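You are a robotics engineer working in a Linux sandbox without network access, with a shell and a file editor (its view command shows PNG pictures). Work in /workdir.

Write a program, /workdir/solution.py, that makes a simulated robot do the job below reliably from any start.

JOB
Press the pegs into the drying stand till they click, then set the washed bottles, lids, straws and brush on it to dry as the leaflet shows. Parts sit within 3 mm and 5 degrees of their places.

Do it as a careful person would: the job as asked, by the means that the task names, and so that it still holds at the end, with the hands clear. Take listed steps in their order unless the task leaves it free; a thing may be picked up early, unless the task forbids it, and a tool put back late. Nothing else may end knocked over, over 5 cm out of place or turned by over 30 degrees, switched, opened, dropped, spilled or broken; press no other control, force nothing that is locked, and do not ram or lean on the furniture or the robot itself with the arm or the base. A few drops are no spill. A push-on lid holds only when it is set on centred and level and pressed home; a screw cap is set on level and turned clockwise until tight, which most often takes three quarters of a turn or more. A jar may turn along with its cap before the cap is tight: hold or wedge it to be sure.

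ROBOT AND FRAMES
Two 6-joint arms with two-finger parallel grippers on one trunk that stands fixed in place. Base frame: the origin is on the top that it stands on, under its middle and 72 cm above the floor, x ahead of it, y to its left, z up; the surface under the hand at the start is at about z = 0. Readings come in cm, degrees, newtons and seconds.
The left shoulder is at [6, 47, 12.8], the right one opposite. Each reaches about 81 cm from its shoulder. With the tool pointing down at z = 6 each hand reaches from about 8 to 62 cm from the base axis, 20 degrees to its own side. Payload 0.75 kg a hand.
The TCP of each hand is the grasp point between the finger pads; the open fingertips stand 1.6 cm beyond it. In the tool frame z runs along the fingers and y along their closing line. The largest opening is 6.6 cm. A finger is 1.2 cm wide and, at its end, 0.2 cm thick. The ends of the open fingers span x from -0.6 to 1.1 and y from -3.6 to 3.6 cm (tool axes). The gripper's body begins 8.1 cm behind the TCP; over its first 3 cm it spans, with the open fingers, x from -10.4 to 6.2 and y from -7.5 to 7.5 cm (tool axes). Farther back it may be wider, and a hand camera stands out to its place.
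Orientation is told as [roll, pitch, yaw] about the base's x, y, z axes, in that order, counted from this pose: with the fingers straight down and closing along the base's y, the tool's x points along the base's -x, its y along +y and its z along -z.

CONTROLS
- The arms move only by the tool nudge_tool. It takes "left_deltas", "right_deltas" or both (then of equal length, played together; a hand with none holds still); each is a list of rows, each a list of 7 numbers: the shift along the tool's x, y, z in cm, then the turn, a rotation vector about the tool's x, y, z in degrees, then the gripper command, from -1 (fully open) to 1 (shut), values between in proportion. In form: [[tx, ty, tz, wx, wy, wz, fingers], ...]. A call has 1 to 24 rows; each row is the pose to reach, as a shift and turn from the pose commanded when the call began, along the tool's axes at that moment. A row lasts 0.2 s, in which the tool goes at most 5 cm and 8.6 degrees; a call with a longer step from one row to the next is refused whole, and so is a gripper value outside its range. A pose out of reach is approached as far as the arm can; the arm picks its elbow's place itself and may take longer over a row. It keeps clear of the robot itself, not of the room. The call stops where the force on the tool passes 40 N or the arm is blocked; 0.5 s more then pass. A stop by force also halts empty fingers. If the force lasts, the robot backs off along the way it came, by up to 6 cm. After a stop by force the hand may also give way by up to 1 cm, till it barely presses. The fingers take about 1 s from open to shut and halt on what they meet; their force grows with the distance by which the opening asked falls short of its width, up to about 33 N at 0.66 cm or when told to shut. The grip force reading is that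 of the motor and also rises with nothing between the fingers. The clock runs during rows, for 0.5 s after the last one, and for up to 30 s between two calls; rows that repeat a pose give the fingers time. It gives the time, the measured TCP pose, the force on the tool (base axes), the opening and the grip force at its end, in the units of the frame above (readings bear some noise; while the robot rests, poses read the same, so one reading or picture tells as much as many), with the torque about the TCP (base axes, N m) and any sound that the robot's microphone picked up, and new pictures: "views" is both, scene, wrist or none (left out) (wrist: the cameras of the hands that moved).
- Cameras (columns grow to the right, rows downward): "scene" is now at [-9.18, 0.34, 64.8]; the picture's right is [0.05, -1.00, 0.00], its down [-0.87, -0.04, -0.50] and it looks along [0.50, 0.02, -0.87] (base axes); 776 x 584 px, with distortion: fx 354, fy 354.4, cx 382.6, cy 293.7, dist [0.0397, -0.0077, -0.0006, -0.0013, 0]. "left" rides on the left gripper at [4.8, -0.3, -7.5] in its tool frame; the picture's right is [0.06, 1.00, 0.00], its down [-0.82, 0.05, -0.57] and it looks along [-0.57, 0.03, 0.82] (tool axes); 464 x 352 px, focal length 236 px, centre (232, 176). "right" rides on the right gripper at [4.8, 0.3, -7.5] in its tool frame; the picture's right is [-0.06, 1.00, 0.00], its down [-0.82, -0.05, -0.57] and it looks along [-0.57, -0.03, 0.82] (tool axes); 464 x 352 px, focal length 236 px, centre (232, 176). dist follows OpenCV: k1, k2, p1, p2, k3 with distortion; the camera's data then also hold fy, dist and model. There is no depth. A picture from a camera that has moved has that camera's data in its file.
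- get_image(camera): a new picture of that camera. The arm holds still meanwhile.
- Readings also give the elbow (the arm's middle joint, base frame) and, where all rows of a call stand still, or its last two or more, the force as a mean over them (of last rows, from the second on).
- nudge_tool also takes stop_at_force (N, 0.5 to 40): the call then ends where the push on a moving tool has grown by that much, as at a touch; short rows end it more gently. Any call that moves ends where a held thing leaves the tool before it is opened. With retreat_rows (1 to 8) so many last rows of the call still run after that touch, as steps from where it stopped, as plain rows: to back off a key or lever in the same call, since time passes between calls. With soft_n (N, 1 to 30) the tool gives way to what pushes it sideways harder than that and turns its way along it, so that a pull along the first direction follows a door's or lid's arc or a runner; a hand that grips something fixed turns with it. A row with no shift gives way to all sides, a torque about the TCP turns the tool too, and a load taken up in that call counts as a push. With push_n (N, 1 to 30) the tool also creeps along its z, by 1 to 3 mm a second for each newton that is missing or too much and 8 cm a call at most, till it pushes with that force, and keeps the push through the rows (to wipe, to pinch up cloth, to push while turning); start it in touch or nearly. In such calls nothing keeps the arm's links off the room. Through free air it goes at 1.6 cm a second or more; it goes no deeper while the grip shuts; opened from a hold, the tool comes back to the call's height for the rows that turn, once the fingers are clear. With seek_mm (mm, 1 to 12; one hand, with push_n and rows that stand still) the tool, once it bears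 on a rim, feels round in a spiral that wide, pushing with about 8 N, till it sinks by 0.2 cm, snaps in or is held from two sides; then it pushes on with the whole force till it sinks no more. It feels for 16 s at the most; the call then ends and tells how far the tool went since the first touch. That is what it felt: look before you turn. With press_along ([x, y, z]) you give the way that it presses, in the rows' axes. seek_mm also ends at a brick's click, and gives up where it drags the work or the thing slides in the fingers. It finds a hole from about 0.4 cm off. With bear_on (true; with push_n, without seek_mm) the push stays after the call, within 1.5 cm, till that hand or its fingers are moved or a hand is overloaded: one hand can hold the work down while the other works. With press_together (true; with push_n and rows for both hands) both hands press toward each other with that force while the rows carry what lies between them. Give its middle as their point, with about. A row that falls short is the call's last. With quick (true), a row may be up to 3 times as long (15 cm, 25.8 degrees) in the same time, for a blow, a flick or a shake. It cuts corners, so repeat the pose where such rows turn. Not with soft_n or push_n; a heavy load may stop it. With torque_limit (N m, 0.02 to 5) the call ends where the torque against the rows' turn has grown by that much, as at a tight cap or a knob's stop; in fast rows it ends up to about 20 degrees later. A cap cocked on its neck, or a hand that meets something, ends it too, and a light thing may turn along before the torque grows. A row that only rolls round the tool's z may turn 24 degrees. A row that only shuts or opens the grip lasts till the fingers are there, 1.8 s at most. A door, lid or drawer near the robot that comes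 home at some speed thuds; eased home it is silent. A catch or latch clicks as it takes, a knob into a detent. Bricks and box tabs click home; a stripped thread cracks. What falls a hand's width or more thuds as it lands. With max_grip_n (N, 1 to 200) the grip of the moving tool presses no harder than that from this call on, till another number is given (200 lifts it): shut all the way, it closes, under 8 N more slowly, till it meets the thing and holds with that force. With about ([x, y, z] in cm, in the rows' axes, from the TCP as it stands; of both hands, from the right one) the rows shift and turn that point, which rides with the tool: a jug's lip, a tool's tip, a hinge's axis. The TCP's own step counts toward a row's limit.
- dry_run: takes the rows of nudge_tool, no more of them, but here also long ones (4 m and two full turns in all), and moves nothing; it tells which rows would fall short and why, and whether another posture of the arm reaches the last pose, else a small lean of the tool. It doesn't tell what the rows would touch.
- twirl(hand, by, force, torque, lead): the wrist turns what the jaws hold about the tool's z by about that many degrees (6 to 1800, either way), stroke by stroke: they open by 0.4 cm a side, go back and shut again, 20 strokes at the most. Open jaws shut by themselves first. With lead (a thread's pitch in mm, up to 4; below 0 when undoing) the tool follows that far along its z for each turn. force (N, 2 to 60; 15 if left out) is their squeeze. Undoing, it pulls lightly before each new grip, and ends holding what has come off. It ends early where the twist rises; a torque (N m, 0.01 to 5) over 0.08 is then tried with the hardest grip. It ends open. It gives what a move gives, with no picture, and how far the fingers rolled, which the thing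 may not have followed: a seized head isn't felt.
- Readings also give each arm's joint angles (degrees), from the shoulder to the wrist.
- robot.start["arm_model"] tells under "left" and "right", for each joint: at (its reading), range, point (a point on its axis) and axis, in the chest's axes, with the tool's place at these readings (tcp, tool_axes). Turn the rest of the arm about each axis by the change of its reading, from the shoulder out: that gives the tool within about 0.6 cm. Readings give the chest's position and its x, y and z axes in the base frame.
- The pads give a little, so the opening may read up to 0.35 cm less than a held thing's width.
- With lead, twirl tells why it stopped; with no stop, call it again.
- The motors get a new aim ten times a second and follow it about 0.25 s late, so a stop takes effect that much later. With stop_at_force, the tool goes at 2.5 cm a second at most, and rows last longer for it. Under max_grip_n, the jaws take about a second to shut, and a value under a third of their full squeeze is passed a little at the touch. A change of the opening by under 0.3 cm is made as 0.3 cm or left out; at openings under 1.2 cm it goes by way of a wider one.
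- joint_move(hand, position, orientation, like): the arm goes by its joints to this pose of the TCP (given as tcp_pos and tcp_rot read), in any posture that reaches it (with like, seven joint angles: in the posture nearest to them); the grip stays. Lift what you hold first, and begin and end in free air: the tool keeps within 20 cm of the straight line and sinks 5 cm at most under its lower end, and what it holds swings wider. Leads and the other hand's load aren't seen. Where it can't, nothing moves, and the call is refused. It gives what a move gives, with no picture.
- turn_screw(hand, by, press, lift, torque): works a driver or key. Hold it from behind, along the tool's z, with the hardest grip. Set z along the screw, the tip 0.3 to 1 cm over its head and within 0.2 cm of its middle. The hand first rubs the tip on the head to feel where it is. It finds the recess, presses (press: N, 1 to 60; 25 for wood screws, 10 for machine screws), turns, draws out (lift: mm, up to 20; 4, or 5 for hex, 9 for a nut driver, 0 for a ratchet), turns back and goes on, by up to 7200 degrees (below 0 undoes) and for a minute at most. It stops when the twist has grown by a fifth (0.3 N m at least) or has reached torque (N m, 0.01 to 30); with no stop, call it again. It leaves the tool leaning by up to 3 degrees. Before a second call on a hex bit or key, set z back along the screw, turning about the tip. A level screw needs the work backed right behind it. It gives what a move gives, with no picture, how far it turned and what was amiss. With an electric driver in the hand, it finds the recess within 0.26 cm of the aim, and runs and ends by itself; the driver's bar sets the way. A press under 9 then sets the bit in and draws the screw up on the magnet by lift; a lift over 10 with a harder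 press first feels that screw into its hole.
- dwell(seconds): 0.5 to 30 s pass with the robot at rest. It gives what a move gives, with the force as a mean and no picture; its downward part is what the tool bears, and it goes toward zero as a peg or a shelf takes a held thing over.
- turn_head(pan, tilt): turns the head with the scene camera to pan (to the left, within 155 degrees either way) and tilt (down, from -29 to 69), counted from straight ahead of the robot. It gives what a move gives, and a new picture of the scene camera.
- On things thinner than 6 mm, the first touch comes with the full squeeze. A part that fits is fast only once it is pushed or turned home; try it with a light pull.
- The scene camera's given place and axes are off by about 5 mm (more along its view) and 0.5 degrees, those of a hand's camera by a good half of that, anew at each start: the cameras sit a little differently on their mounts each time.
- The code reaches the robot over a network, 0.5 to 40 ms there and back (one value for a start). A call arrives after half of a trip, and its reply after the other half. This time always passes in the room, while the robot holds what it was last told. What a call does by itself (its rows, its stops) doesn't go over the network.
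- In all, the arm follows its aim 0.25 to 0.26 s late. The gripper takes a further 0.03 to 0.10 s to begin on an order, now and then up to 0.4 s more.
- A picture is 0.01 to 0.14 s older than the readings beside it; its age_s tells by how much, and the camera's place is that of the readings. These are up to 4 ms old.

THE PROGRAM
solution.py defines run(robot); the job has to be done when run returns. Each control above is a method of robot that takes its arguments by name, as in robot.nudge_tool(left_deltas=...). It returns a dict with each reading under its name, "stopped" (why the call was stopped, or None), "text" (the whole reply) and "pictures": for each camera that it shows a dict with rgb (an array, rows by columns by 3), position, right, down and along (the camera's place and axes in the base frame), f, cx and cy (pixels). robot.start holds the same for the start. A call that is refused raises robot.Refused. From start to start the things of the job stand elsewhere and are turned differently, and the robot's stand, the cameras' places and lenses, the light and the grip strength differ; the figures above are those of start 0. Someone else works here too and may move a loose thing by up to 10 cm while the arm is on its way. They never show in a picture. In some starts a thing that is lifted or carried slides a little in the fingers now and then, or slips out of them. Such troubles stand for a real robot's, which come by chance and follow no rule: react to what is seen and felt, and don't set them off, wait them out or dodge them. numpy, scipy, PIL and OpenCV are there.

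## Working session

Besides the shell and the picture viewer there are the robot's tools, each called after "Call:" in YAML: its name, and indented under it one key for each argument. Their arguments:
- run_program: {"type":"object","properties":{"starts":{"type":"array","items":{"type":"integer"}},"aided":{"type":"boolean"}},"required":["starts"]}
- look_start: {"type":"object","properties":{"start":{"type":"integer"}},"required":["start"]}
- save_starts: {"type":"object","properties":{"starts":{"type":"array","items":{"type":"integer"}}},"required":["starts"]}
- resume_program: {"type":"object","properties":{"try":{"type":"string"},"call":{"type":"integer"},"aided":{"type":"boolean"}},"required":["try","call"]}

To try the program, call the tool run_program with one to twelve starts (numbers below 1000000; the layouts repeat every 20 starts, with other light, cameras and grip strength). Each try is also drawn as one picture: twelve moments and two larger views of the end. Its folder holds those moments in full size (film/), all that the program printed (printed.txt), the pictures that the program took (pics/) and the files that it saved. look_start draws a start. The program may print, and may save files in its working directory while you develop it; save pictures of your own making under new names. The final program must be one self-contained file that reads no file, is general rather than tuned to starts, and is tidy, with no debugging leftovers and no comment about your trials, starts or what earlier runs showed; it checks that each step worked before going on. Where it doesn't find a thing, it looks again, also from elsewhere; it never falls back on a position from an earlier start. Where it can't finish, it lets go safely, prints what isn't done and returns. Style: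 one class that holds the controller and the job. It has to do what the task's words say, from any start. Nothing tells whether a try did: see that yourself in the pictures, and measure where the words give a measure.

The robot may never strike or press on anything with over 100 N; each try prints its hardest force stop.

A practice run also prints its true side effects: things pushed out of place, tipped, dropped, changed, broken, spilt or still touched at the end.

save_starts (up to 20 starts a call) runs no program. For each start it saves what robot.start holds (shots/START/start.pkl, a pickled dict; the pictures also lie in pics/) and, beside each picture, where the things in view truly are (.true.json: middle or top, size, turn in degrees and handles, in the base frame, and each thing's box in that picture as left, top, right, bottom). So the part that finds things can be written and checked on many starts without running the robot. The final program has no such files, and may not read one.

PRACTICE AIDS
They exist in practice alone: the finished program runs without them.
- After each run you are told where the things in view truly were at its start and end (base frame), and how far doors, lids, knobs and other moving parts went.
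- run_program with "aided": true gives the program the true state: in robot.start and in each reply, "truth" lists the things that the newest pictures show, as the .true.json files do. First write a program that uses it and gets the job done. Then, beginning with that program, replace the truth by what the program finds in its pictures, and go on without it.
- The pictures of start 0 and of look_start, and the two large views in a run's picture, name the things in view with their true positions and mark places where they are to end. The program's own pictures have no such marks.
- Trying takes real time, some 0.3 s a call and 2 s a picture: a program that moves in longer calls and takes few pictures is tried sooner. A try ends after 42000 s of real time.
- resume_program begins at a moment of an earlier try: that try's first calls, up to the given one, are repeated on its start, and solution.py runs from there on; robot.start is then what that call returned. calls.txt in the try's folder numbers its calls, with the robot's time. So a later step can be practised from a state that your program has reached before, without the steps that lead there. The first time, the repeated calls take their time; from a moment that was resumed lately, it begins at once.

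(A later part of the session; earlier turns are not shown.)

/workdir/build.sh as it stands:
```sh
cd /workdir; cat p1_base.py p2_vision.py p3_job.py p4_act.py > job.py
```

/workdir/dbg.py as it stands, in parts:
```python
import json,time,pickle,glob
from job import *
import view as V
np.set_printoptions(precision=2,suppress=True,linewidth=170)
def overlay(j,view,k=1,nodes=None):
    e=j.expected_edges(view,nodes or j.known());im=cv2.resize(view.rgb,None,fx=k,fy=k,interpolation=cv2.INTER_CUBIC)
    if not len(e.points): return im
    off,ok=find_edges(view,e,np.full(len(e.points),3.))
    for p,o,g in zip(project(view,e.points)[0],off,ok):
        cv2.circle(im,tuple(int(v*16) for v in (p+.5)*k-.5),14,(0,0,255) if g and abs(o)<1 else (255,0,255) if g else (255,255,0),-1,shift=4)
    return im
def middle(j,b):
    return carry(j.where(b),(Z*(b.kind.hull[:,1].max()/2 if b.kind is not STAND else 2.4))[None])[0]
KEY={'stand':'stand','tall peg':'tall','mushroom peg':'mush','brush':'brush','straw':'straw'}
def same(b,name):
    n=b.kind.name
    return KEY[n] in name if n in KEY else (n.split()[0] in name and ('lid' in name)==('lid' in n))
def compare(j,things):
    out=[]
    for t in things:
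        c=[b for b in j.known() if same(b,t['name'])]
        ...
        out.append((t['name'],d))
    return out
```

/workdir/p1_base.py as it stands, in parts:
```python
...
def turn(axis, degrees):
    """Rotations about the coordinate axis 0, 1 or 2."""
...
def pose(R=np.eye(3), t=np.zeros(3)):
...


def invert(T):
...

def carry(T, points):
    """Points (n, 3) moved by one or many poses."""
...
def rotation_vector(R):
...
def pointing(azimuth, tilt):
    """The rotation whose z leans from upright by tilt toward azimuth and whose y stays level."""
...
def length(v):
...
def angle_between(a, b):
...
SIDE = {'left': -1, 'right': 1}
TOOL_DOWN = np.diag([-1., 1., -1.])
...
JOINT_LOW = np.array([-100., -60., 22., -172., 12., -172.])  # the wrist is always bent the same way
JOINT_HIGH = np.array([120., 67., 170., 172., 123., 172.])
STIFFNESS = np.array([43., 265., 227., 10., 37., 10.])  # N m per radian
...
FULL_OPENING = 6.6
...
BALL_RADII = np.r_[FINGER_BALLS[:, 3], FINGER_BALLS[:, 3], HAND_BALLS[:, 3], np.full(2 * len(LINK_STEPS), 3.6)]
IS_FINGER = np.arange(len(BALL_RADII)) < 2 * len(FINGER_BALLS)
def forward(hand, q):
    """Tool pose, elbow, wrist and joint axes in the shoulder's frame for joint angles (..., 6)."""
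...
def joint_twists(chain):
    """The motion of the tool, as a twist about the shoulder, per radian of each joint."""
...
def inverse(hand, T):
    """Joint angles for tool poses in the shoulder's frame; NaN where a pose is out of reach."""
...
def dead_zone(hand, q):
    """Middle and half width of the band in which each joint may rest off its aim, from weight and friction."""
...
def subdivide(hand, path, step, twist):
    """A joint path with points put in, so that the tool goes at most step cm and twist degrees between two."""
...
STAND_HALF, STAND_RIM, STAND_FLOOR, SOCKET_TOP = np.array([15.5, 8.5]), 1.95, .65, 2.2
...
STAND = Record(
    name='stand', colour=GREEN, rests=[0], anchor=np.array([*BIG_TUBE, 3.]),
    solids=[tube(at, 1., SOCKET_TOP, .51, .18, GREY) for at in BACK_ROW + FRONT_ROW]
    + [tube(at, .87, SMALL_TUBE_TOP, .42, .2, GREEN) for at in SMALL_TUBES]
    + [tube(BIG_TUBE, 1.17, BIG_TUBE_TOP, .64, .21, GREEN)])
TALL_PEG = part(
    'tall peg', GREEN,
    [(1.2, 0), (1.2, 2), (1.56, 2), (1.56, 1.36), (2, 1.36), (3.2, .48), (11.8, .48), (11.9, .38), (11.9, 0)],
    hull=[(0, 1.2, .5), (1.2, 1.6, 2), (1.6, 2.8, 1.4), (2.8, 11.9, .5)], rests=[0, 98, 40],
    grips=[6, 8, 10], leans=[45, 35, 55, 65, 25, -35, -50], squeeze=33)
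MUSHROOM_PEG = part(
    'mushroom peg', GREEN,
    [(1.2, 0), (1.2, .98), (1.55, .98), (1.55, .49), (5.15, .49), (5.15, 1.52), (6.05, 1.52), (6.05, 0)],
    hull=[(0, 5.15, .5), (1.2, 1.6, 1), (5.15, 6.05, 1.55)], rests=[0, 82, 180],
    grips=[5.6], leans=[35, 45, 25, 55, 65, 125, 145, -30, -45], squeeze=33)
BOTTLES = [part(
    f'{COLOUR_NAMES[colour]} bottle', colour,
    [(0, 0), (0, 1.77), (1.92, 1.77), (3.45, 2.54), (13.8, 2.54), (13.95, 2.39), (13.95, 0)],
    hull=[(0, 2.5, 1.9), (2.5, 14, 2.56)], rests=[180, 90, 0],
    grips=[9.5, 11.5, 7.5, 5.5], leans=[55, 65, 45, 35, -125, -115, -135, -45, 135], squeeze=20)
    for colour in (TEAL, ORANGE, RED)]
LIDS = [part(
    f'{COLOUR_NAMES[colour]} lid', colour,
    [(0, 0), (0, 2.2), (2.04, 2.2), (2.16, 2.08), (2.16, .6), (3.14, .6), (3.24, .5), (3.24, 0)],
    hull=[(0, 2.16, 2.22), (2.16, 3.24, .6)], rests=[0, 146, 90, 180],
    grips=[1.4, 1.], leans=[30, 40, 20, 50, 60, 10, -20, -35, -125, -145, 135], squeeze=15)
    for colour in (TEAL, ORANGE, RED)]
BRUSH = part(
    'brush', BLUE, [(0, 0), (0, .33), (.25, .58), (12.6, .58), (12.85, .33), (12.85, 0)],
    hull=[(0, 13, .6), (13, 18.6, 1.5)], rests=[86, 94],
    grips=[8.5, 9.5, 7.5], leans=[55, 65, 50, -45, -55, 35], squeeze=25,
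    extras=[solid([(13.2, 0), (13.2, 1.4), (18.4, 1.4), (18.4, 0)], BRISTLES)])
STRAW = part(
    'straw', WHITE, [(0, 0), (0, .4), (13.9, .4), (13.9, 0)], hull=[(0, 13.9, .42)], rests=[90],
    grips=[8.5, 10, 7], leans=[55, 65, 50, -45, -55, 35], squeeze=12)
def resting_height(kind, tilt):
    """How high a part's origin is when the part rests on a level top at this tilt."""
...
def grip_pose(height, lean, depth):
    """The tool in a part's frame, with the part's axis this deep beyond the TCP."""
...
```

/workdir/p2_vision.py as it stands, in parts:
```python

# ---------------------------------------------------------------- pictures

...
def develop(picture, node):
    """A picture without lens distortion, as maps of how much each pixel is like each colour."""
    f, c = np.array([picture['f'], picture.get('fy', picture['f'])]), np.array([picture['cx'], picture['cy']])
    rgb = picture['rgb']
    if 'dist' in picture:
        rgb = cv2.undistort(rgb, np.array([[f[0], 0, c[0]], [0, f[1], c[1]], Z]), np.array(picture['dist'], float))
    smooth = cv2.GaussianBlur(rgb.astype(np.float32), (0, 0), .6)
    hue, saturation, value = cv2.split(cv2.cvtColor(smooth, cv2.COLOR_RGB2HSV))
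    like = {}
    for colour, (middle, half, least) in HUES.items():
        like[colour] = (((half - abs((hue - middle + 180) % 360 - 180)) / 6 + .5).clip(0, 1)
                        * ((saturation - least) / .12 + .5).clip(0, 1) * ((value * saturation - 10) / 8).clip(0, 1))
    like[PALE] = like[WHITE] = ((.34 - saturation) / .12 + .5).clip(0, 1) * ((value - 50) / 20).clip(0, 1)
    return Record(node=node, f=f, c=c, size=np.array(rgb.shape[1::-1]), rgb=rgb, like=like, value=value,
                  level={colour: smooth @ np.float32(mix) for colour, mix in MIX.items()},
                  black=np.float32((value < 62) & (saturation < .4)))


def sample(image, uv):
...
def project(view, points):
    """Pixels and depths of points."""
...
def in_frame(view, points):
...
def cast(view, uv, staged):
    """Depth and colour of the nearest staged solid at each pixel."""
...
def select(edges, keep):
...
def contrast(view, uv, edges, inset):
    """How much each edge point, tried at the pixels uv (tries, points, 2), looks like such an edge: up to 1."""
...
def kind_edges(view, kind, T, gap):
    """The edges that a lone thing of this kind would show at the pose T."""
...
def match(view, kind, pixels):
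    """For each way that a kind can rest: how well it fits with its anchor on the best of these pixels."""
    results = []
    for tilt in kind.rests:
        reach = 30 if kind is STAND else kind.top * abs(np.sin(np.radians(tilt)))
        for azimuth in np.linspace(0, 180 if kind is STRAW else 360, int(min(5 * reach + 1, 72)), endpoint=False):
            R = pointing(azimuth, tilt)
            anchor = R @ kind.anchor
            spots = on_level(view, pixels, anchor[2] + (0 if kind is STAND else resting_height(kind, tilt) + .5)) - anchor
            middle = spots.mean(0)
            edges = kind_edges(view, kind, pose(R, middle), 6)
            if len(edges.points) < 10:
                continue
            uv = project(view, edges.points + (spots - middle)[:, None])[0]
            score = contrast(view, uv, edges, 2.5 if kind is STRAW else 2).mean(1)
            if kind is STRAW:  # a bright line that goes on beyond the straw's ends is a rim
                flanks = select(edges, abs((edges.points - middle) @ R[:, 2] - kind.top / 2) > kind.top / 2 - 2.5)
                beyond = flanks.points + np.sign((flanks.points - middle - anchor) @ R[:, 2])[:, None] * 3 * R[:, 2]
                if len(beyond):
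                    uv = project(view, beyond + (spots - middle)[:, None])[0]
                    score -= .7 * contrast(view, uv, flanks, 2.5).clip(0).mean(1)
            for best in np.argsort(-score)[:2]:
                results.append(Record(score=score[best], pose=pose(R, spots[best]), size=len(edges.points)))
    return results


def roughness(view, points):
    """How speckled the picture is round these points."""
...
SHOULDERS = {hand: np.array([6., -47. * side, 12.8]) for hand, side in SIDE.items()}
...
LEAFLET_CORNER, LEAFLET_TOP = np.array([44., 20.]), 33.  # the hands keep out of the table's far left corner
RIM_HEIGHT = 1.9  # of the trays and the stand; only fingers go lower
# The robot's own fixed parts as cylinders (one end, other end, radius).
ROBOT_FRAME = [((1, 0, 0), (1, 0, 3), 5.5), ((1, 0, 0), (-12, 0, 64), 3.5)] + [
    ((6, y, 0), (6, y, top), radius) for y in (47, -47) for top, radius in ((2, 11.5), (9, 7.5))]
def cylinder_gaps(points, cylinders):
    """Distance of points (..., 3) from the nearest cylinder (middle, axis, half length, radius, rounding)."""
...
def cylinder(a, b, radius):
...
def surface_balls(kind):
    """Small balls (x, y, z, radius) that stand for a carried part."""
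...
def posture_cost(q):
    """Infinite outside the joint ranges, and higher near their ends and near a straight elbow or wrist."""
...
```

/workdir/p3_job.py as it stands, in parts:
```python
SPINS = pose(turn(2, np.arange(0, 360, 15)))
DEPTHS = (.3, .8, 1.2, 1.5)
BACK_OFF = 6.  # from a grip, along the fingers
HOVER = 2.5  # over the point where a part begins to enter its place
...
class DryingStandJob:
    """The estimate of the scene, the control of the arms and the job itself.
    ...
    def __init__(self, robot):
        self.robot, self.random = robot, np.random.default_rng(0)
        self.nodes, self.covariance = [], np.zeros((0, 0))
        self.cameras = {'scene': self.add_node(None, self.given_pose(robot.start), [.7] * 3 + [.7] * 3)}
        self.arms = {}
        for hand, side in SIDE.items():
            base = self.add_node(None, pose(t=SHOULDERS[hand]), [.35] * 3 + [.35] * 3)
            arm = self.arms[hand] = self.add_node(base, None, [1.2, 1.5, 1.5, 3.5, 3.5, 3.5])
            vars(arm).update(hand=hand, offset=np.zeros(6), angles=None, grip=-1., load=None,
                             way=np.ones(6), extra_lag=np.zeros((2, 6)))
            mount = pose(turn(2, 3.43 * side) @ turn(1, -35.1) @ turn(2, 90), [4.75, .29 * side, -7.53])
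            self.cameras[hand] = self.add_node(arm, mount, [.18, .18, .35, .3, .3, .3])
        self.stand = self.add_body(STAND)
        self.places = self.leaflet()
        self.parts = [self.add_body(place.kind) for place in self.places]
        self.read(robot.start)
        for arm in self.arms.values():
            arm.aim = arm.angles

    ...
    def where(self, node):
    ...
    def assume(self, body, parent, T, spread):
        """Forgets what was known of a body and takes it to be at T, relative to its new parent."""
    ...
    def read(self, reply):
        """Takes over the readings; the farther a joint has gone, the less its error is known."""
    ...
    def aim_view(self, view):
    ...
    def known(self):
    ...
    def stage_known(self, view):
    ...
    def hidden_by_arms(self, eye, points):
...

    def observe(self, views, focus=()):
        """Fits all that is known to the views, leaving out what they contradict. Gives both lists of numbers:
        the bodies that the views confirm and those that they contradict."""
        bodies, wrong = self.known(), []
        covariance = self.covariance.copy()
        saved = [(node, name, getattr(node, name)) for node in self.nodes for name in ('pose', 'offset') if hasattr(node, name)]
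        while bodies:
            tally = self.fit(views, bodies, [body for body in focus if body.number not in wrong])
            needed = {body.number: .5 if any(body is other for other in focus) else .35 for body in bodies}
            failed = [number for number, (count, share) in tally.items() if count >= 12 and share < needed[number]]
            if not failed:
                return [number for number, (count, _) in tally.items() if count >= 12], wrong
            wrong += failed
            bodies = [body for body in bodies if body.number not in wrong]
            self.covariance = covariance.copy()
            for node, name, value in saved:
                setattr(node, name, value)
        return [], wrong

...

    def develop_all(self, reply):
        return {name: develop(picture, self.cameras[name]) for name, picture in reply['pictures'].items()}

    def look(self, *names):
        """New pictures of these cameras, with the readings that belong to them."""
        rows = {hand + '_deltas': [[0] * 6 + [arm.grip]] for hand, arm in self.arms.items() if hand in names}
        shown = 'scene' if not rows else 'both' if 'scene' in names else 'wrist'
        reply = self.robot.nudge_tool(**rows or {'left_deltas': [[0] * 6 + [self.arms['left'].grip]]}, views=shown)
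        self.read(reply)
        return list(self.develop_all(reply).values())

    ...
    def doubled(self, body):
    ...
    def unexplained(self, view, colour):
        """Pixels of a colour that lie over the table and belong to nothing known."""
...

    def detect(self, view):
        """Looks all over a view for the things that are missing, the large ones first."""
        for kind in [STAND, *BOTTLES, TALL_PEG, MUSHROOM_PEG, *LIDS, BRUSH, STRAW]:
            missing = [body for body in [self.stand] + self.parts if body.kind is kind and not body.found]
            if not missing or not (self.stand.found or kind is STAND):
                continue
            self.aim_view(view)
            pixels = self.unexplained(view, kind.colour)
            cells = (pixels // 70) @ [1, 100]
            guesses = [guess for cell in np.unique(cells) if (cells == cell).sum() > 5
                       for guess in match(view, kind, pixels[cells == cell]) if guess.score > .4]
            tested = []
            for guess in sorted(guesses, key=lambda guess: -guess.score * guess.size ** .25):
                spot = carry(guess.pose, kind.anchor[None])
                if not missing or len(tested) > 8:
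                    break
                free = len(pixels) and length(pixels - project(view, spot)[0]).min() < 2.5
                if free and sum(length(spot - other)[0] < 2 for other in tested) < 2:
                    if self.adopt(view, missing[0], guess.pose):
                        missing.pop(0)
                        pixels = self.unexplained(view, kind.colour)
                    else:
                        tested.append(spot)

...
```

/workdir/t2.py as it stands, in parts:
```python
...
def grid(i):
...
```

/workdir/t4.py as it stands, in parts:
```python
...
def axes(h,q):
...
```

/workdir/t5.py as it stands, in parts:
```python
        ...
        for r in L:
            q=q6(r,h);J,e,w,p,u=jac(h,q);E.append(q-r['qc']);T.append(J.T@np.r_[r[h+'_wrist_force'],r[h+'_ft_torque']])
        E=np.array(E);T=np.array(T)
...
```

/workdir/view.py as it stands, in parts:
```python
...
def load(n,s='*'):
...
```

View /workdir/v/a.png

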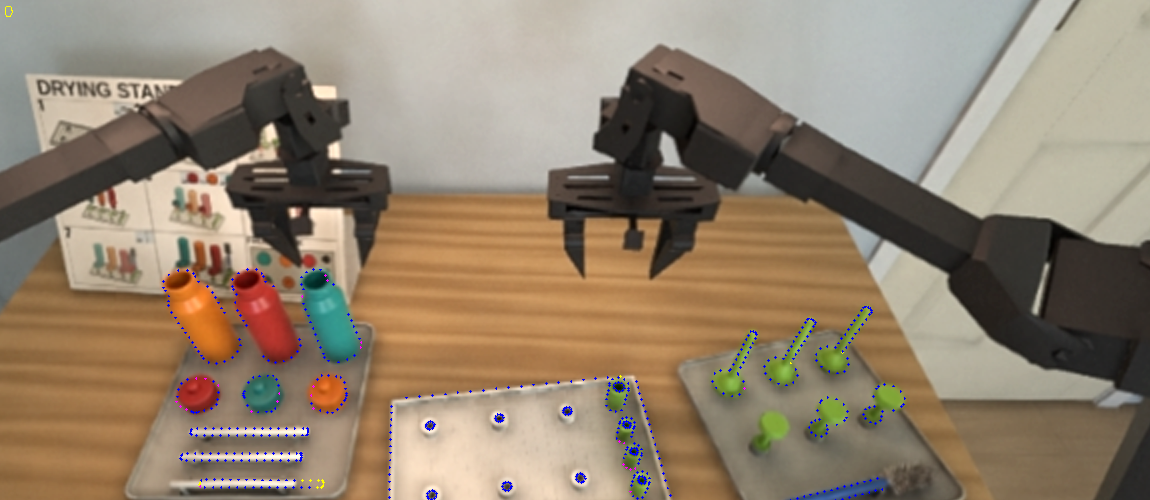

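```bash
cd /workdir; python3 - <<'E'
s=open('p3_job.py').read()
a=s.index("    def detect(self, view):")
s=s[:a]+'''    def agreement(self, views, kind, guess):
        """How well a guess from the first view fits the others, when it may slide a little along its ray."""
        ray = carry(guess.pose, kind.anchor[None])[0] - views[0].t
        slides = np.linspace(-1, 1.8, 11)[:, None] * ray / ray[2]
        total, count = np.full(len(slides), guess.score * guess.size), guess.size
        for view in views[1:]:
            edges = kind_edges(view, kind, guess.pose, 6)
            uv, depth = project(view, edges.points)
            edges = select(edges, (cast(view, uv, view.staged)[0] > depth - 1) & ~self.hidden_by_arms(view.t, edges.points))
            if len(edges.points):
                total += contrast(view, project(view, edges.points + slides[:, None])[0], edges, 2.5).sum(1)
                count += len(edges.points)
        return Record(score=total.max() / count + .04 * guess.usual, pose=pose(t=slides[total.argmax()] * (count > guess.size)) @ guess.pose)

    def detect(self, views, kinds=(*BOTTLES, TALL_PEG, MUSHROOM_PEG, *LIDS, BRUSH, STRAW)):
        """Looks all over the first view for missing things, the large ones first; the other views tell how they lie."""
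        view = views[0]
        for kind in kinds:
            missing = [body for body in [self.stand] + self.parts if body.kind is kind and not body.found]
            if not missing:
                continue
            for each in views:
                self.aim_view(each)
                each.staged = self.stage_known(each)
            pixels = self.unexplained(view, kind.colour)
            cells, guesses = (pixels // 70) @ [1, 100], []
            for cell in np.unique(cells):
                matches = match(view, kind, pixels[cells == cell]) if (cells == cell).sum() > 5 else []
                guesses += sorted((guess for guess in matches if guess.score > .4), key=lambda guess: -guess.score)[:25]
            failed = []
            for guess in sorted((self.agreement(views, kind, guess) for guess in guesses), key=lambda guess: -guess.score):
                if not missing or len(failed) > 8 or guess.score < .4:
                    break
                spot = carry(guess.pose, kind.anchor[None])
                free = len(pixels) and length(pixels - project(view, spot)[0]).min() < 2.5
                if free and sum(length(spot - other)[0] < 2 for other in failed) < 2:
                    if self.adopt(views, missing[0], guess.pose):
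                        missing.pop(0)
                        pixels = self.unexplained(view, kind.colour)
                    else:
                        failed.append(spot)

    def adopt(self, views, body, T):
        """Takes a guessed pose for a body if its outline fits there."""
        kind, before = body.kind, (body.parent, body.pose, body.ever_found)
        if kind is BRUSH:
            head = np.array([(x, y, z) for x in (-.6, .6) for y in (-.6, .6) for z in np.linspace(14, 17.5, 12)])
            T = max(T, T @ pose(turn(1, 180), Z * kind.top), key=lambda end: roughness(views[0], carry(end, head)))
        upright = abs(T[2, 2]) > .99
        self.assume(body, None, T, [.7, .7, .02, .05, .05, 3] if kind is STAND
                    else [.5, .5, .4, 1, 1, 1] if upright else [.6, .6, .6, 4, 4, 5])
        if body.number in self.observe(views, [body], alone=kind is not STAND)[0] and not self.doubled(body):
            return True
        body.found, (body.parent, body.pose, body.ever_found) = False, before
        return False

    def survey(self):
        """Checks all loose things against new pictures from every camera, and looks for those that are gone."""
        views = self.look('scene', *self.arms)
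        for number in self.observe(views)[1]:
            body = self.nodes[number]
            body.found = body.parent is not None
        if not self.stand.found:
            self.detect(views[:1], [STAND])
        self.detect(views)
        visible = in_frame(views[0], TABLE_GRID) & ~self.hidden_by_arms(views[0].t, TABLE_GRID)
        self.bare[visible] = sample(views[0].wood, project(views[0], TABLE_GRID[visible])[0][None])[0] > .5
        return views
'''
s=s.replace('''    def observe(self, views, focus=()):
        """Fits all that is known to the views, leaving out what they contradict. Gives both lists of numbers:
        the bodies that the views confirm and those that they contradict."""
        bodies, wrong = self.known(), []''','''    def observe(self, views, focus=(), alone=False):
        """Fits all that is known (or the focus alone) to the views, leaving out what they contradict. Gives two
        lists of numbers: the bodies that the views confirm and those that they contradict."""
        bodies, wrong = list(focus) if alone else self.known(), []''')
s=s.replace("        return list(self.develop_all(reply).values())","        return [develop(reply['pictures'][name], self.cameras[name]) for name in names]")
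s=s.replace('''    def develop_all(self, reply):
        return {name: develop(picture, self.cameras[name]) for name, picture in reply['pictures'].items()}

''','')
s=s.replace("        self.read(robot.start)\n","        self.bare = np.zeros(len(TABLE_GRID), bool)\n        self.read(robot.start)\n")
open('p3_job.py','w').write(s)
s=open('p2_vision.py').read()
s=s.replace("results.append(Record(score=score[best], pose=pose(R, spots[best]), size=len(edges.points)))","results.append(Record(score=score[best], pose=pose(R, spots[best]), size=len(edges.points),\n                                      usual=tilt == kind.rests[0]))")
s=s.replace("                  black=np.float32((value < 62) & (saturation < .4)))","                  black=np.float32((value < 62) & (saturation < .4)),\n                  wood=np.float32((abs(hue - 33) < 14) & (abs(saturation - .48) < .17)))")
s=s.replace("RIM_HEIGHT = 1.9","TABLE_GRID = np.array([(x, y, 0.) for x in range(-4, 62) for y in range(-42, 42)])\nRIM_HEIGHT = 1.9")
open('p2_vision.py','w').write(s)
E
cat > p4_act.py <<'E'

    # ------------------------------------------------------------ moving

    def joints(self, hand, tools):
        """The joint readings at which the tool truly has these poses."""
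        arm = self.arms[hand]
        return inverse(hand, invert(arm.parent.pose) @ tools) - arm.offset

    def tool_at(self, hand, q):
        arm = self.arms[hand]
        return arm.parent.pose @ forward(hand, q + arm.offset).tool

    def play(self, hand, aims, rest=1, **options):
        """Sends joint aims as rows, and raises if the arm is stopped or its load is gone."""
        arm = self.arms[hand]
        aims = np.vstack([subdivide(hand, np.vstack([arm.aim, aims]), 4.6, 8)] + [aims[-1:]] * rest)
        for batch in np.array_split(aims, (len(aims) + 23) // 24):
            moves = invert(forward(hand, arm.aim).tool) @ forward(hand, batch).tool
            rows = [[*map(float, np.r_[move[:3, 3], rotation_vector(move[:3, :3])]), arm.grip] for move in moves]
            reply = self.robot.nudge_tool(**{hand + '_deltas': rows}, **options)
            self.read(reply)
            arm.aim = batch[-1]
            if reply['stopped']:
                self.take_over(hand)
            if arm.load is not None and arm.opening < arm.held_width - .45:
                part, arm.load = arm.load, None
                part.parent, part.pose, part.found = None, self.where(part), False
                raise RuntimeError(f'the {part.kind.name} has slipped out of the {hand} hand')
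            if reply['stopped']:
                raise RuntimeError(reply['stopped'])
        return reply

    def take_over(self, hand):
        """After a stop the robot has an aim of its own: makes it a known one where the arm stands."""
        arm = self.arms[hand]
        arm.aim = arm.angles
        tool = forward(hand, arm.aim).tool
        R = tool[:3, :3] @ TOOL_DOWN
        angles = np.degrees([np.arctan2(R[2, 1], R[2, 2]), -np.arcsin(R[2, 0].clip(-1, 1)), np.arctan2(R[1, 0], R[0, 0])])
        try:
            self.read(self.robot.joint_move(hand=hand, position=(tool[:3, 3] + SHOULDERS[hand]).tolist(),
                                            orientation=angles.tolist(), like=np.insert(arm.aim, 2, 0).tolist()))
        except self.robot.Refused:
            pass  # a stop leaves the aim at or near the measured pose anyway

    def follow(self, hand, path, step, rest=1):
        """Follows a joint path, aiming each joint beyond its goal by its dead zone, and slows down at the end."""
        arm = self.arms[hand]
        goals = subdivide(hand, np.vstack([arm.angles, path]), step, min(2.5 * step, 7))
        before = goals[-2] if len(goals) > 1 else arm.angles
        goals = np.vstack([goals[:-1], before + np.array([[.65], [1]]) * (goals[-1] - before)])
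        aims, reached = [], arm.angles
        for goal, middle, half in zip(goals, *dead_zone(hand, goals)):
            moving = abs(goal - reached) > .03
            arm.way, reached = np.where(moving, np.sign(goal - reached), arm.way), np.where(moving, goal, reached)
            aims.append(goal - middle + arm.way * (half + np.where(arm.way > 0, *arm.extra_lag)))
        self.play(hand, np.array(aims), rest)

    def miss(self, hand, goal):
        """How far the tool, or a point a hand's width from it, is from where these joint angles put it."""
        error = invert(forward(hand, goal).tool) @ forward(hand, self.arms[hand].angles).tool
        return length(error[:3, 3]) + 6 * np.radians(length(rotation_vector(error[:3, :3])))

    def settle(self, hand, goal, tolerance):
        """Brings the joints to their goal in free air, learning their dead zones from what is left."""
        arm = self.arms[hand]
        for _ in range(5):
            left = self.miss(hand, goal)
            if left > 1.5:
                raise RuntimeError(f'the {hand} arm does not get where it is sent')
            if left < tolerance:
                return
            learnt = .8 * arm.way * (goal - arm.angles) * np.array([arm.way > 0, arm.way < 0])
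            arm.extra_lag = (arm.extra_lag + learnt).clip(-.5, .7)
            self.follow(hand, goal[None], 1, rest=2)

    def glide(self, hand, tool, step=1.2, tolerance=None):
        """Moves the tool straight to a pose; with a tolerance, it is settled there."""
        start = self.where(self.arms[hand])
        twist = np.radians(rotation_vector(start[:3, :3].T @ tool[:3, :3]))
        shares = np.linspace(0, 1, int(length(tool[:3, 3] - start[:3, 3]) / step) + 2)[1:]
        path = self.joints(hand, np.array([pose(start[:3, :3] @ cv2.Rodrigues(twist * share)[0],
                                                start[:3, 3] + share * (tool[:3, 3] - start[:3, 3])) for share in shares]))
        hops = abs(np.diff(np.vstack([self.arms[hand].angles, path]), axis=0))
        if not ((path > JOINT_LOW - 6) & (path < JOINT_HIGH + 2) & (hops < 40)).all():
            raise RuntimeError(f'the {hand} arm cannot go straight to its pose')
        self.follow(hand, path, 1.2 * step, rest=2)
        if tolerance:
            self.settle(hand, path[-1], tolerance)
        return path[-1]

    def set_fingers(self, hand, opening, squeeze=200):
        arm = self.arms[hand]
        arm.grip = float(np.clip(1 - 2 * opening / FULL_OPENING, -1, 1))
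        self.play(hand, arm.aim[None], rest=3 if opening == 0 else 1, max_grip_n=squeeze)

    def press(self, hand, point, force):
        """Pushes straight down on a point with about this force: each joint aims beyond its angle by as much as
        its share of the load bends it."""
        arm = self.arms[hand]
        lever = carry(invert(arm.parent.pose), point[None])[0]
        torque = np.r_[-Z, np.cross(lever, -Z)] @ joint_twists(forward(hand, arm.angles + arm.offset)) * force / 100
        middle, half = dead_zone(hand, arm.angles)
        bend = np.degrees(torque / STIFFNESS)
        aim = arm.angles - middle + bend + np.clip(bend, -half, half)
        arm.way = np.where(abs(bend) > half, np.sign(bend), arm.way)
        return self.play(hand, np.linspace(arm.aim, aim, 5)[1:], rest=2)

    # ------------------------------------------------------------ planning

    def obstacles(self, hand, without=None, other_arm=True):
        """All that this hand must keep clear of, as cylinders."""
        cylinders = [cylinder(*piece) for piece in ROBOT_FRAME]
        for body in [self.stand] + self.parts:
            T = self.where(body)
            if not body.ever_found or body is without or body is self.arms[hand].load:
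                continue
            if body is self.stand:
                pieces = [(shape.at, shape.at + Z * shape.h.max(), shape.r.max()) for shape in STAND.solids]
            else:
                pieces = [(Z * low, Z * high, radius) for low, high, radius in body.kind.hull]
            cylinders += [cylinder(*carry(T, np.array([a, b])), radius) for a, b, radius in pieces]
        if other_arm:
            cylinders += self.as_obstacles(self.other(hand), self.arms[self.other(hand)].angles[None])
        return np.array(cylinders)

    def as_obstacles(self, hand, postures):
        coarse = ~IS_FINGER | (np.arange(len(IS_FINGER)) % 3 == 0)
        return [[*middle, *Z, 0, 0, radius + 1.5] for balls in self.balls(hand, postures, FULL_OPENING / 2)
                for middle, radius in zip(balls[coarse], BALL_RADII[coarse])]

    @staticmethod
    def other(hand):
        return 'left' if hand == 'right' else 'right'

    def clearance(self, hand, postures, opening, obstacles, floor=RIM_HEIGHT, load=None):
        """The least gap round the arm and its load for each posture; the fingers may go down to the floor."""
        radii = np.where(IS_FINGER, BALL_RADII, BALL_RADII + .4)[:-3]  # the last balls sit in the arm's own base
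        floors = np.where(IS_FINGER, floor, max(floor, RIM_HEIGHT))[:-3]
        balls = self.balls(hand, postures, opening)[:, :-3]
        if load is not None:
            extra = surface_balls(load.kind)
            balls = np.concatenate([balls, carry(self.tool_at(hand, postures) @ load.pose, extra[:, :3])], 1)
            radii, floors = np.r_[radii, extra[:, 3]], np.r_[floors, np.full(len(extra), floor)]
        gaps = np.concatenate([cylinder_gaps(some, obstacles) for some in np.array_split(balls, len(balls) // 40 + 1)])
        leaflet = np.maximum((LEAFLET_CORNER - balls[..., :2]).max(-1), balls[..., 2] - LEAFLET_TOP)
        walls = (([26, 0] - np.array([-18, -68])) - abs(balls[..., :2] - [26, 0])).min(-1)
        return (np.minimum.reduce([gaps, leaflet, walls, balls[..., 2] - floors]) - radii).min(1)

    def travel(self, hand, goal, floor=RIM_HEIGHT):
        """Takes the arm to a posture by the shortest and lowest clear way."""
        arm = self.arms[hand]
        if not np.isfinite(goal).all():
            raise RuntimeError(f'the {hand} arm cannot reach its pose')
        ends, obstacles = np.array([arm.angles, goal]), self.obstacles(hand)
        tools = self.tool_at(hand, ends)
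        gaps = self.clearance(hand, ends, arm.opening, obstacles, floor, arm.load)
        routes = [ends]
        for rise in (2, 4, 7, 10, 14, 19, 25):
            for lifts in (np.full(2, rise), (tools[:, 2, 3].min() + rise - tools[:, 2, 3]).clip(0)):
                above = self.joints(hand, pose(t=lifts[:, None] * Z) @ tools)
                above = np.where(np.isfinite(posture_cost(above))[:, None], above, ends - np.outer(lifts, np.eye(6)[1]))
                routes.append(np.array([ends[0], *above, ends[1]]))
                for _ in range(8):
                    aside = above.mean(0) + self.random.normal(size=6) * [15, 14, 14, 20, 15, 20] - [0, 10, -6, 0, 0, 0]
                    routes.append(np.array([ends[0], above[0], aside.clip(JOINT_LOW, JOINT_HIGH), above[1], ends[1]]))
        best, least = None, -.6
        for route in sorted(routes, key=lambda route: length(np.diff(route, axis=0) * [1, 1.5, 1.5, .3, .5, .2]).sum()):
            path = subdivide(hand, route, 1.6, 5)
            gone = np.cumsum(length(np.diff(self.balls(hand, np.vstack([ends[:1], path]), 0), axis=0)).max(1))
            wanted = np.minimum.reduce([gaps[0] + .25 * gone, gaps[1] + .25 * (gone[-1] - gone), np.full(len(path), 1.8)])
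            spare = (self.clearance(hand, path, arm.opening, obstacles, floor, arm.load) - wanted).min()
            if spare > least:
                best, least = route, spare
            if spare > -.2:
                break
        if best is None:
            raise RuntimeError(f'the {hand} arm finds no clear way')
        self.follow(hand, best[1:], 2.5, rest=2)
        self.settle(hand, goal, 1)

    def park(self, hand, floor=RIM_HEIGHT):
        """Takes a hand to the side of the table, from where its camera overlooks it."""
        side = SIDE[hand]
        goal = self.joints(hand, pose(pointing(90 * side, -20) @ TOOL_DOWN, [28, -49 * side, 28]))
        if self.miss(hand, goal) > 2:
            self.travel(hand, goal, floor)

    def view_from(self, hand, target, distance, liking, obstacles, floor=RIM_HEIGHT):
        """The best posture for a hand's camera to see a point, given a cost for each azimuth and elevation."""
        azimuth, elevation = (grid.ravel() for grid in np.meshgrid(np.arange(0, 360, 12), np.arange(20, 90, 10)))
        R = pointing(azimuth, elevation - 73) @ TOOL_DOWN
        eyes = target - distance * R @ turn(1, -17)[:, 2]
        postures = self.joints(hand, pose(R, eyes - R @ self.cameras[hand].pose[:3, 3]))
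        cost = posture_cost(postures) + liking(azimuth, elevation, eyes) + length(postures - self.arms[hand].angles) / 300
        good = np.flatnonzero(np.isfinite(cost))
        if len(good):
            gaps = self.clearance(hand, postures[good], FULL_OPENING, obstacles, floor)
            cost[good] += np.where(gaps > 1.5, 4 * np.exp(1.5 - gaps), np.inf)
        return postures[cost.argmin()] if np.isfinite(cost.min()) else None

    @staticmethod
    def grips_of(kind):
        """All ways to take a kind of part: the tool in the part's frame, the width there and a cost."""
        ways = [(height, lean, depth, .4 * i + .35 * k + 1.2 * depth ** 2) for i, height in enumerate(kind.grips)
                for k, lean in enumerate(kind.leans) for depth in DEPTHS]
        shape = kind.solids[0]
        return Record(poses=np.array([grip_pose(*way[:3]) for way in ways]), cost=np.array([way[3] for way in ways]),
                      heights=[way[0] for way in ways], width=2 * np.interp(kind.grips[0], shape.h, shape.r))

    def stations(self, hand, tools, rise):
        """Postures for each grip: at it, backed off half and all the way, and lifted half and all the way."""
        return self.joints(hand, np.stack([tools, *(tools @ pose(t=-Z * BACK_OFF * share) for share in (.45, 1)),
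                                           *(pose(t=Z * rise * share) @ tools for share in (.5, 1))]))

    def grip_costs(self, hand, kind, T, grips, width, rise, obstacles):
        """For a part at T: the cost of the best spin of each grip about the part's axis, and the tool's pose."""
        axis = T[:3, 2]
        tilt = angle_between(axis, Z)
        level = pose(pointing(np.degrees(np.arctan2(axis[1], axis[0])), tilt), T[:3, 3])
        tools = level @ SPINS @ grips[:, None]
        postures = self.stations(hand, tools, rise)
        cost = posture_cost(postures).max(0) + 30 * tools[..., 2, 1] ** 2
        cost[(tools[..., 2, 2] > -.2) | (abs(tools[..., 2, 1]) > .55) | ~(abs(postures - postures[0]).max((0, 3)) < 70)] = np.inf
        floor = np.clip(T[2, 3] - resting_height(kind, tilt), 0, STAND_FLOOR) - .1
        for station in postures:
            good = np.isfinite(cost)
            if good.any():
                gaps = self.clearance(hand, station[good], self.open_width(width), obstacles, floor)
                cost[good] += np.where(gaps > 0, 2 * np.exp(-gaps / .35), np.inf)
        return cost.min(1), tools[np.arange(len(grips)), cost.argmin(1)]

    @staticmethod
    def open_width(width):
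        return min(width + 1.8, FULL_OPENING)

    def lift_for(self, part):
        """How far a part must go straight up to be free."""
        middle, stand = self.middle(part), self.where(self.stand)
        near = [place.entry + place.pose[2, 3] + stand[2, 3] for place in self.places if place.kind is part.kind
                and length((stand @ place.pose)[:2, 3] - middle[:2]) < 2.5]
        return max([3.] + [top + 1.5 - self.where(part)[2, 3] for top in near if self.where(part)[2, 2] > .8])

    def plan(self, part, place):
        """A hand and a grip that take a part to its place or, failing that, to a spot on the table for a new grip."""
        kind, grips = part.kind, self.grips_of(part.kind)
        hands = sorted(self.arms, key=lambda hand: length(SHOULDERS[hand] - self.middle(part)))
        poses = [part.pose] + [part.pose @ pose(turn(1, 180), Z * kind.top)] * (kind is STRAW)
        picks, puts, plans = {}, {}, []
        for hand in hands:
            puts[hand] = self.grip_costs(hand, kind, self.where(self.stand) @ place.pose, grips.poses, grips.width,
                                         place.entry + HOVER, self.obstacles(hand, part, other_arm=False))
            for T in poses:
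                picks[hand] = self.grip_costs(hand, kind, self.where(part.parent) @ T, grips.poses, grips.width,
                                              self.lift_for(part), self.obstacles(hand, other_arm=False))
                plans.append(self.best_plan(hand, grips, T, picks[hand], puts[hand], place, 0))
            if min(plan.cost for plan in plans) < 12:
                break
        if not np.isfinite(min(plan.cost for plan in plans)):
            tilt = next((tilt for tilt in kind.rests if 60 < tilt < 120), 90)
            for spot in self.free_spots(part):
                for azimuth in range(0, 360, 30):
                    R = pointing(azimuth, tilt)
                    T = pose(R, spot - R @ Z * kind.top / 2 * [1, 1, 0] + Z * resting_height(kind, tilt))
                    lying = {hand: self.grip_costs(hand, kind, T, grips.poses, grips.width, 3,
                                                   self.obstacles(hand, part, other_arm=False)) for hand in hands}
                    onward = min((lying[hand][0] + puts[hand][0] + grips.cost).min() for hand in hands)
                    goal = Record(pose=T, entry=0, snaps=False, kind=None)
                    plans += [self.best_plan(hand, grips, poses[-1], picks[hand], lying[hand], goal, onward) for hand in hands]
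        plan = min(plans, key=lambda plan: plan.cost)
        if not np.isfinite(plan.cost):
            raise RuntimeError(f'there is no way to grip the {kind.name}')
        if plan.part_pose is not part.pose:
            self.assume(part, part.parent, plan.part_pose, [.3, .3, .2, 1, 1, 1])
        return plan

    @staticmethod
    def best_plan(hand, grips, T, picks, puts, goal, onward):
        cost = picks[0] + puts[0] + grips.cost + onward
        best = cost.argmin()
        return Record(hand=hand, cost=cost[best], part_pose=T, pick=picks[1][best], put=puts[1][best], goal=goal,
                      height=grips.heights[best], width=grips.width)

    def free_spots(self, part):
        """A few spots on the bare table, well apart, with the nearest to the part first."""
        room = part.kind.hull[:, 1].max() / 2 + 2
        spots = []
        for spot in sorted(TABLE_GRID[self.bare][::3], key=lambda spot: length(spot - self.middle(part))):
            around = length(TABLE_GRID - spot) < room
            if around.sum() > 3 * room ** 2 and self.bare[around].mean() > .97 and all(length(spot - other) > 7 for other in spots):
                spots.append(spot)
        return spots[:5]

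    def station_helper(self, plan, part):
        """Puts the idle hand where its camera sees the place from the side, clear of the working arm."""
        hand, helper = plan.hand, self.other(plan.hand)
        if plan.goal.kind is None:
            return self.park(helper)
        working = np.vstack([self.stations(hand, plan.pick, self.lift_for(part))[::2],
                             self.stations(hand, plan.put, plan.goal.entry + HOVER)[::2]])
        target = (self.where(self.stand) @ plan.goal.pose)[:3, 3] + Z * (min(plan.goal.entry, 6) + 2)
        own = np.degrees(np.arctan2(plan.put[1, 2], plan.put[0, 2]))
        things = self.obstacles(helper, part, other_arm=False)
        arm = np.array(self.as_obstacles(hand, working[3:4])) - np.eye(9)[8] * 1.5

        def liking(azimuth, elevation, eyes):
            lines = eyes[:, None] + np.linspace(.05, .88, 18)[:, None] * (target - eyes)[:, None]
            hidden = cylinder_gaps(lines, np.vstack([things, arm])).min(1) < .5
            return 3 * np.cos(np.radians(azimuth - own)) ** 2 + ((elevation - 35) / 25) ** 2 + 5 * hidden
        obstacles = np.vstack([things, self.as_obstacles(hand, working)])
        for distance in (23, 30):
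            posture = self.view_from(helper, target, distance, liking, obstacles)
            if posture is not None:
                if self.clearance(helper, posture[None], FULL_OPENING, self.obstacles(helper))[0] < 1.5:
                    self.park(hand)
                self.set_fingers(helper, FULL_OPENING)
                return self.travel(helper, posture)
        self.park(helper)

    # ------------------------------------------------------------ the job

    def calibrate(self):
        """Finds the stand, and the errors of each arm and its camera from looks at the fingers and at the stand."""
        high = 15  # over all that may stand on the trays
        views = {name: develop(picture, self.cameras[name]) for name, picture in self.robot.start['pictures'].items()}
        for hand, arm in self.arms.items():
            self.fit([views[hand]], [arm], [arm])
        self.detect([views['scene']], [STAND])
        for hand in self.arms:
            self.park(hand, high)
        if not self.stand.found:
            self.search(self.stand)
        for hand, arm in self.arms.items():
            for aside, steep in ((0, 60), (-60, 50), (50, 50), (-30, 80)):
                def liking(azimuth, elevation, _):
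                    return 8 * (1 - np.cos(np.radians(azimuth - SIDE[hand] * (65 + aside)))) + ((elevation - steep) / 15) ** 2
                posture = self.view_from(hand, self.where(self.stand)[:3, 3], 36, liking, self.obstacles(hand), high)
                if posture is not None:
                    self.travel(hand, posture, high)
                    self.observe(self.look(hand, 'scene'), [self.stand])
            self.park(hand, high)
        self.survey()

    def search(self, body):
        """Looks for a thing with the arms out of the way."""
        for hand in self.arms:
            self.park(hand)
        self.survey()
        if not body.found:
            raise RuntimeError(f'the {body.kind.name} is nowhere to be seen')

    def pick(self, part, plan):
        hand, arm = plan.hand, self.arms[plan.hand]
        planned, rise = self.where(part), self.lift_for(part)
        grip = invert(planned) @ plan.pick
        self.set_fingers(hand, self.open_width(plan.width))
        self.travel(hand, self.joints(hand, plan.pick @ pose(t=-Z * BACK_OFF)))
        for back in (2.5, 0, 0):
            self.confirm(self.look(hand, 'scene'), part)
            tool = self.where(part) @ grip
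            if length(tool[:3, 3] - plan.pick[:3, 3]) > 1.2 or angle_between(tool[:3, 2], plan.pick[:3, 2]) > 8:
                raise RuntimeError(f'the {part.kind.name} lies otherwise than planned')
            if self.miss(hand, self.joints(hand, tool)) > .15:
                self.glide(hand, tool @ pose(t=-Z * back), tolerance=.3 if back else .12)
        self.set_fingers(hand, 0, part.kind.squeeze)
        if not -.5 < arm.opening - plan.width < .3:
            part.found = False
            raise RuntimeError(f'the grip on the {part.kind.name} is {arm.opening} cm wide')
        # the pads centre the part and square it up
        T = invert(self.where(arm)) @ self.where(part)
        axis = T[:3, 2] * [1, 0, 1] / length(T[[0, 2], 2])
        origin = (T[:3, 3] + T[:3, 2] * plan.height) * [1, 0, 1] - axis * plan.height
        self.assume(part, arm, pose(np.c_[np.cross(Y, axis), Y, axis], origin), [.15, .05, .15, .8, 2, .8])
        arm.load, arm.held_width = part, arm.opening
        self.vacate(part)
        self.glide(hand, pose(t=Z * rise) @ self.where(arm))
        self.confirm(self.look(hand, 'scene'), part)

    def vacate(self, part):
        for place in self.places:
            if place.part is part:
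                place.part = None

    def goal_pose(self, goal):
        return goal.pose if goal.kind is None else self.where(self.stand) @ goal.pose

    def offset_from(self, part, goal):
        """A part's origin in the frame of its goal, and the angle between their axes."""
        T = invert(self.goal_pose(goal)) @ self.where(part)
        if part.kind is STRAW and T[2, 2] < 0:
            T = T @ pose(turn(1, 180), Z * STRAW.top)
        return T[:3, 3], angle_between(T[:3, 2], Z)

    def put(self, hand, goal):
        """Brings the held part over its goal, lines it up by sight, lowers it and lets go."""
        arm = self.arms[hand]
        part = arm.load
        cost, tools = self.grip_costs(hand, part.kind, self.goal_pose(goal), invert(part.pose)[None], arm.opening,
                                      goal.entry + HOVER, self.obstacles(hand))
        if not np.isfinite(cost[0]):
            raise RuntimeError(f'the {part.kind.name} cannot be set down as it is held')
        spin = invert(self.goal_pose(goal)) @ tools[0] @ part.pose
        cameras = (hand, 'scene') if goal.kind is None else (hand, self.other(hand), 'scene')
        bodies = [part] if goal.kind is None else [part, self.stand]

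        def tool(rise):
            return pose(t=Z * rise) @ self.goal_pose(goal) @ spin @ invert(part.pose)
        self.travel(hand, self.joints(hand, tool(goal.entry + HOVER)))
        fit = .05 if part.kind.hull[0, 2] < 1 and goal.kind is not None else .15
        for _ in range(6):
            self.confirm(self.look(*cameras), *bodies)
            low = self.joints(hand, tool(goal.entry + .5))
            error = (self.where(part) @ invert(tool(goal.entry + .5) @ part.pose))
            tip = self.where(part)[:3, 3] - (tool(goal.entry + .5) @ part.pose)[:3, 3]
            if length(tip[:2]) < fit and abs(tip[2]) < .3 and length(rotation_vector(error[:3, :3])) < 1.2:
                break
            self.glide(hand, tool(goal.entry + (HOVER if length(tip[:2]) > 1 else .5)), tolerance=.07)
        if goal.entry:
            self.enter(hand, goal, tool, cameras)
        else:
            self.glide(hand, tool(.03), step=.3)
        self.let_go(hand, None if goal.kind is None else self.stand)
        self.confirm(self.look(*cameras), part)

    def enter(self, hand, goal, tool, cameras):
        """Lowers a lined-up part into or over its place, checking on the way that it does go in."""
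        part = self.arms[hand].load
        self.glide(hand, tool(goal.entry - .55), step=.25)
        self.confirm(self.look(*cameras), part)
        offset, _ = self.offset_from(part, goal)
        if offset[2] > goal.entry - .25 and not goal.snaps:
            raise RuntimeError(f'the {part.kind.name} does not go in')
        if goal.snaps:
            for force in (8, 14, 20, 26, 31):
                reply = self.press(hand, self.where(part)[:3, 3], force)
                if 'click' in reply['text']:
                    break
            else:
                raise RuntimeError(f'the {part.kind.name} does not click')
            self.press(hand, self.where(part)[:3, 3], 0)
        else:
            if goal.entry > 4:
                self.glide(hand, tool(1.5), step=.8)
                self.confirm(self.look(*cameras), part)
            self.glide(hand, tool(0), step=.4)

    def let_go(self, hand, parent):
        """Opens the fingers and draws them back; what they held now belongs to this parent."""
        arm = self.arms[hand]
        part, arm.load = arm.load, None
        if part is not None:
            self.assume(part, parent, invert(self.where(parent)) @ self.where(part), [.15, .15, .2, 2, 2, 2])
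        self.set_fingers(hand, self.open_width(arm.opening))
        self.glide(hand, self.where(arm) @ pose(t=-Z * BACK_OFF))

    def sits(self, part, place):
        offset, tilt = self.offset_from(part, place)
        return length(offset[:2]) < .25 and abs(offset[2]) < .25 and tilt < 4.5

    def fill(self, place):
        """One go at a place: takes a fitting part there, or to the table for another grip."""
        self.survey()
        taken = [other.part for other in self.places]
        free = [part for part in self.parts if part.kind is place.kind and not any(part is other for other in taken)]
        if not any(part.found for part in free):
            self.search(free[0])
        target = self.goal_pose(place)[:3, 3]
        part = min((part for part in free if part.found), key=lambda part: length(self.middle(part) - target))
        plan = self.plan(part, place)
        self.station_helper(plan, part)
        self.pick(part, plan)
        self.put(plan.hand, plan.goal)
        if plan.goal is place:
            if not self.sits(part, place):
                raise RuntimeError(f'the {part.kind.name} does not sit right: {self.offset_from(part, place)}')
            place.part = part

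    def run(self):
        self.calibrate()
        for place in self.places:
            for _ in range(3):
                if place.part is None:
                    self.fill(place)


def run(robot):
    DryingStandJob(robot).run()
E
sh build.sh
cat > devrun.py <<'E'
import sys,traceback,os
from dbg import *
class Proxy:
    def __init__(s,robot): s.r=robot;s.start=robot.start;s.Refused=robot.Refused;s.n=0;s.log=[];s.last=robot.start
    def __getattr__(s,name):
        f=getattr(s.r,name)
        def call(**k):
            r=f(**k);s.n+=1;s.last=r
            odd=[l for l in r['text'].split('\n') if not l.startswith(('left_','right_','chest','head','clock','left joints','right joints','stops so far','picture','taken')) and l.strip()]
            if odd: print(f'   [{s.n}] TEXT',odd)
            return r
        return call
class Dev(DryingStandJob):
    loud=1;upto=99
    def say(s,*a): print(f'[{s.robot.n} {s.reading["clock"]:.0f}s]',*a)
    def keep(s,views,tag):
        ims=[overlay(s,v) for v in views]
        H=max(i.shape[0] for i in ims)
        cv2.imwrite(f'o{s.robot.n:04d}_{tag}.jpg',np.hstack([np.pad(i,((0,H-i.shape[0]),(0,0),(0,0))) for i in ims])[...,::-1],[1,90])
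    def look(s,*names):
        v=super().look(*names)
        if s.loud>1 or True:
            state=pickle.dumps({k:x for k,x in vars(s).items() if k not in('robot','reading')})
            pics={n:dict(p,rgb=cv2.imencode('.png',p['rgb'],[16,1])[1]) for n,p in s.reading['pictures'].items() if n in names}
            pickle.dump((state,pics,names,{k:x for k,x in s.reading.items() if k!='pictures'}),open(f's{s.robot.n:04d}.pkl','wb'))
        return v
    def fit(s,views,nodes,focus):
        t=super().fit(views,nodes,focus);s.tally=t;return t
    def observe(s,views,focus=(),alone=False):
        r=super().observe(views,focus,alone)
        if s.loud>1 or r[1]: s.say('  obs',[(b.kind.name,)+tuple(round(float(x),2) for x in s.tally.get(b.number,(0,0))) for b in focus],'wrong',[(s.nodes[n].kind.name,n) for n in r[1]])
        return r
    def settle(s,hand,goal,tol):
        m=s.miss(hand,goal);n=s.robot.n;e=s.arms[hand].angles-goal;super().settle(hand,goal,tol)
        if s.loud>1: s.say(f'  settle {hand} {m:.2f}->{s.miss(hand,goal):.2f} in {s.robot.n-n}',e*s.arms[hand].way)
    def plan(s,part,place):
        t=time.time();p=super().plan(part,place);g=invert(s.where(part))@p.pick
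        s.say('PLAN',part.kind.name,p.hand,'cost %.1f h %.1f lean %.0f'%(p.cost,p.height,angle_between(g[:3,2],-Z)*np.sign(-g[2,0])),'at',s.middle(part),'q',s.joints(p.hand,p.pick).round(),s.joints(p.hand,p.put).round(),'' if p.goal.kind else p.goal.pose[:3,3],'%.1fs'%(time.time()-t));return p
    def confirm(s,views,*b):
        try: super().confirm(views,*b)
        finally:
            if s.loud>1:
                p=b[0]
                if p.parent is not None and p.parent.pose is None: s.say('  held',p.pose[:3,3],'pitch %.1f side %.1f'%(np.degrees(np.arctan2(p.pose[0,2],-p.pose[2,2])),np.degrees(p.pose[1,2])),'w',p.parent.opening,*(s.offset_from(p,s.goal) if getattr(s,'goal',None) else ()))
    def put(s,hand,goal):
        s.goal=goal;part=s.arms[hand].load
        try: super().put(hand,goal)
        finally: s.goal=None
        s.say('PUT',part.kind.name,*s.offset_from(part,goal))
    def press(s,hand,point,force):
        r=super().press(hand,point,force);s.say('  press',force,s.offset_from(s.arms[hand].load,s.goal) if s.arms[hand].load else '',r[hand+'_wrist_force']);return r
    def calibrate(s):
        super().calibrate()
        for h,a in s.arms.items(): s.say(h,a.offset,np.degrees(np.sqrt(np.diag(s.covariance)[a.slot])))
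        s.say('missing',[b.kind.name for b in s.parts if not b.found])
        if s.loud>1:
            for b in s.known(): print('   ',b.kind.name,middle(s,b),s.where(b)[:3,2])
def go(robot,loud=1,cls=Dev,f=None):
    j=cls(Proxy(robot));j.loud=loud;t=time.time()
    try: (f or cls.run)(j)
    except Exception: traceback.print_exc(limit=-4,file=sys.stdout)
    j.say('END real %.0fs'%(time.time()-t));return j
def restore(run,n):
    f=glob.glob(f'/workdir/runs/{run:03d}_*/s{n:04d}.pkl')[0];state,pics,names,reading=pickle.load(open(f,'rb'))
    j=Dev.__new__(Dev);vars(j).update(pickle.loads(state));j.reading=reading;j.robot=Record(n=n);j.loud=2
    K={k.name:k for k in [STAND,TALL_PEG,MUSHROOM_PEG,*BOTTLES,*LIDS,BRUSH,STRAW]}
    for b in [j.stand]+j.parts+j.places: b.kind=K[b.kind.name]
    return j,[develop(dict(pics[n],rgb=cv2.imdecode(pics[n]['rgb'],1)),j.cameras[n]) for n in names]
E
cat > solution.py <<'E'
import sys; sys.path.insert(0,'/workdir')
import devrun
def run(robot): devrun.go(robot,2,f=lambda j:j.calibrate())
E
```

```text
(no output)
```

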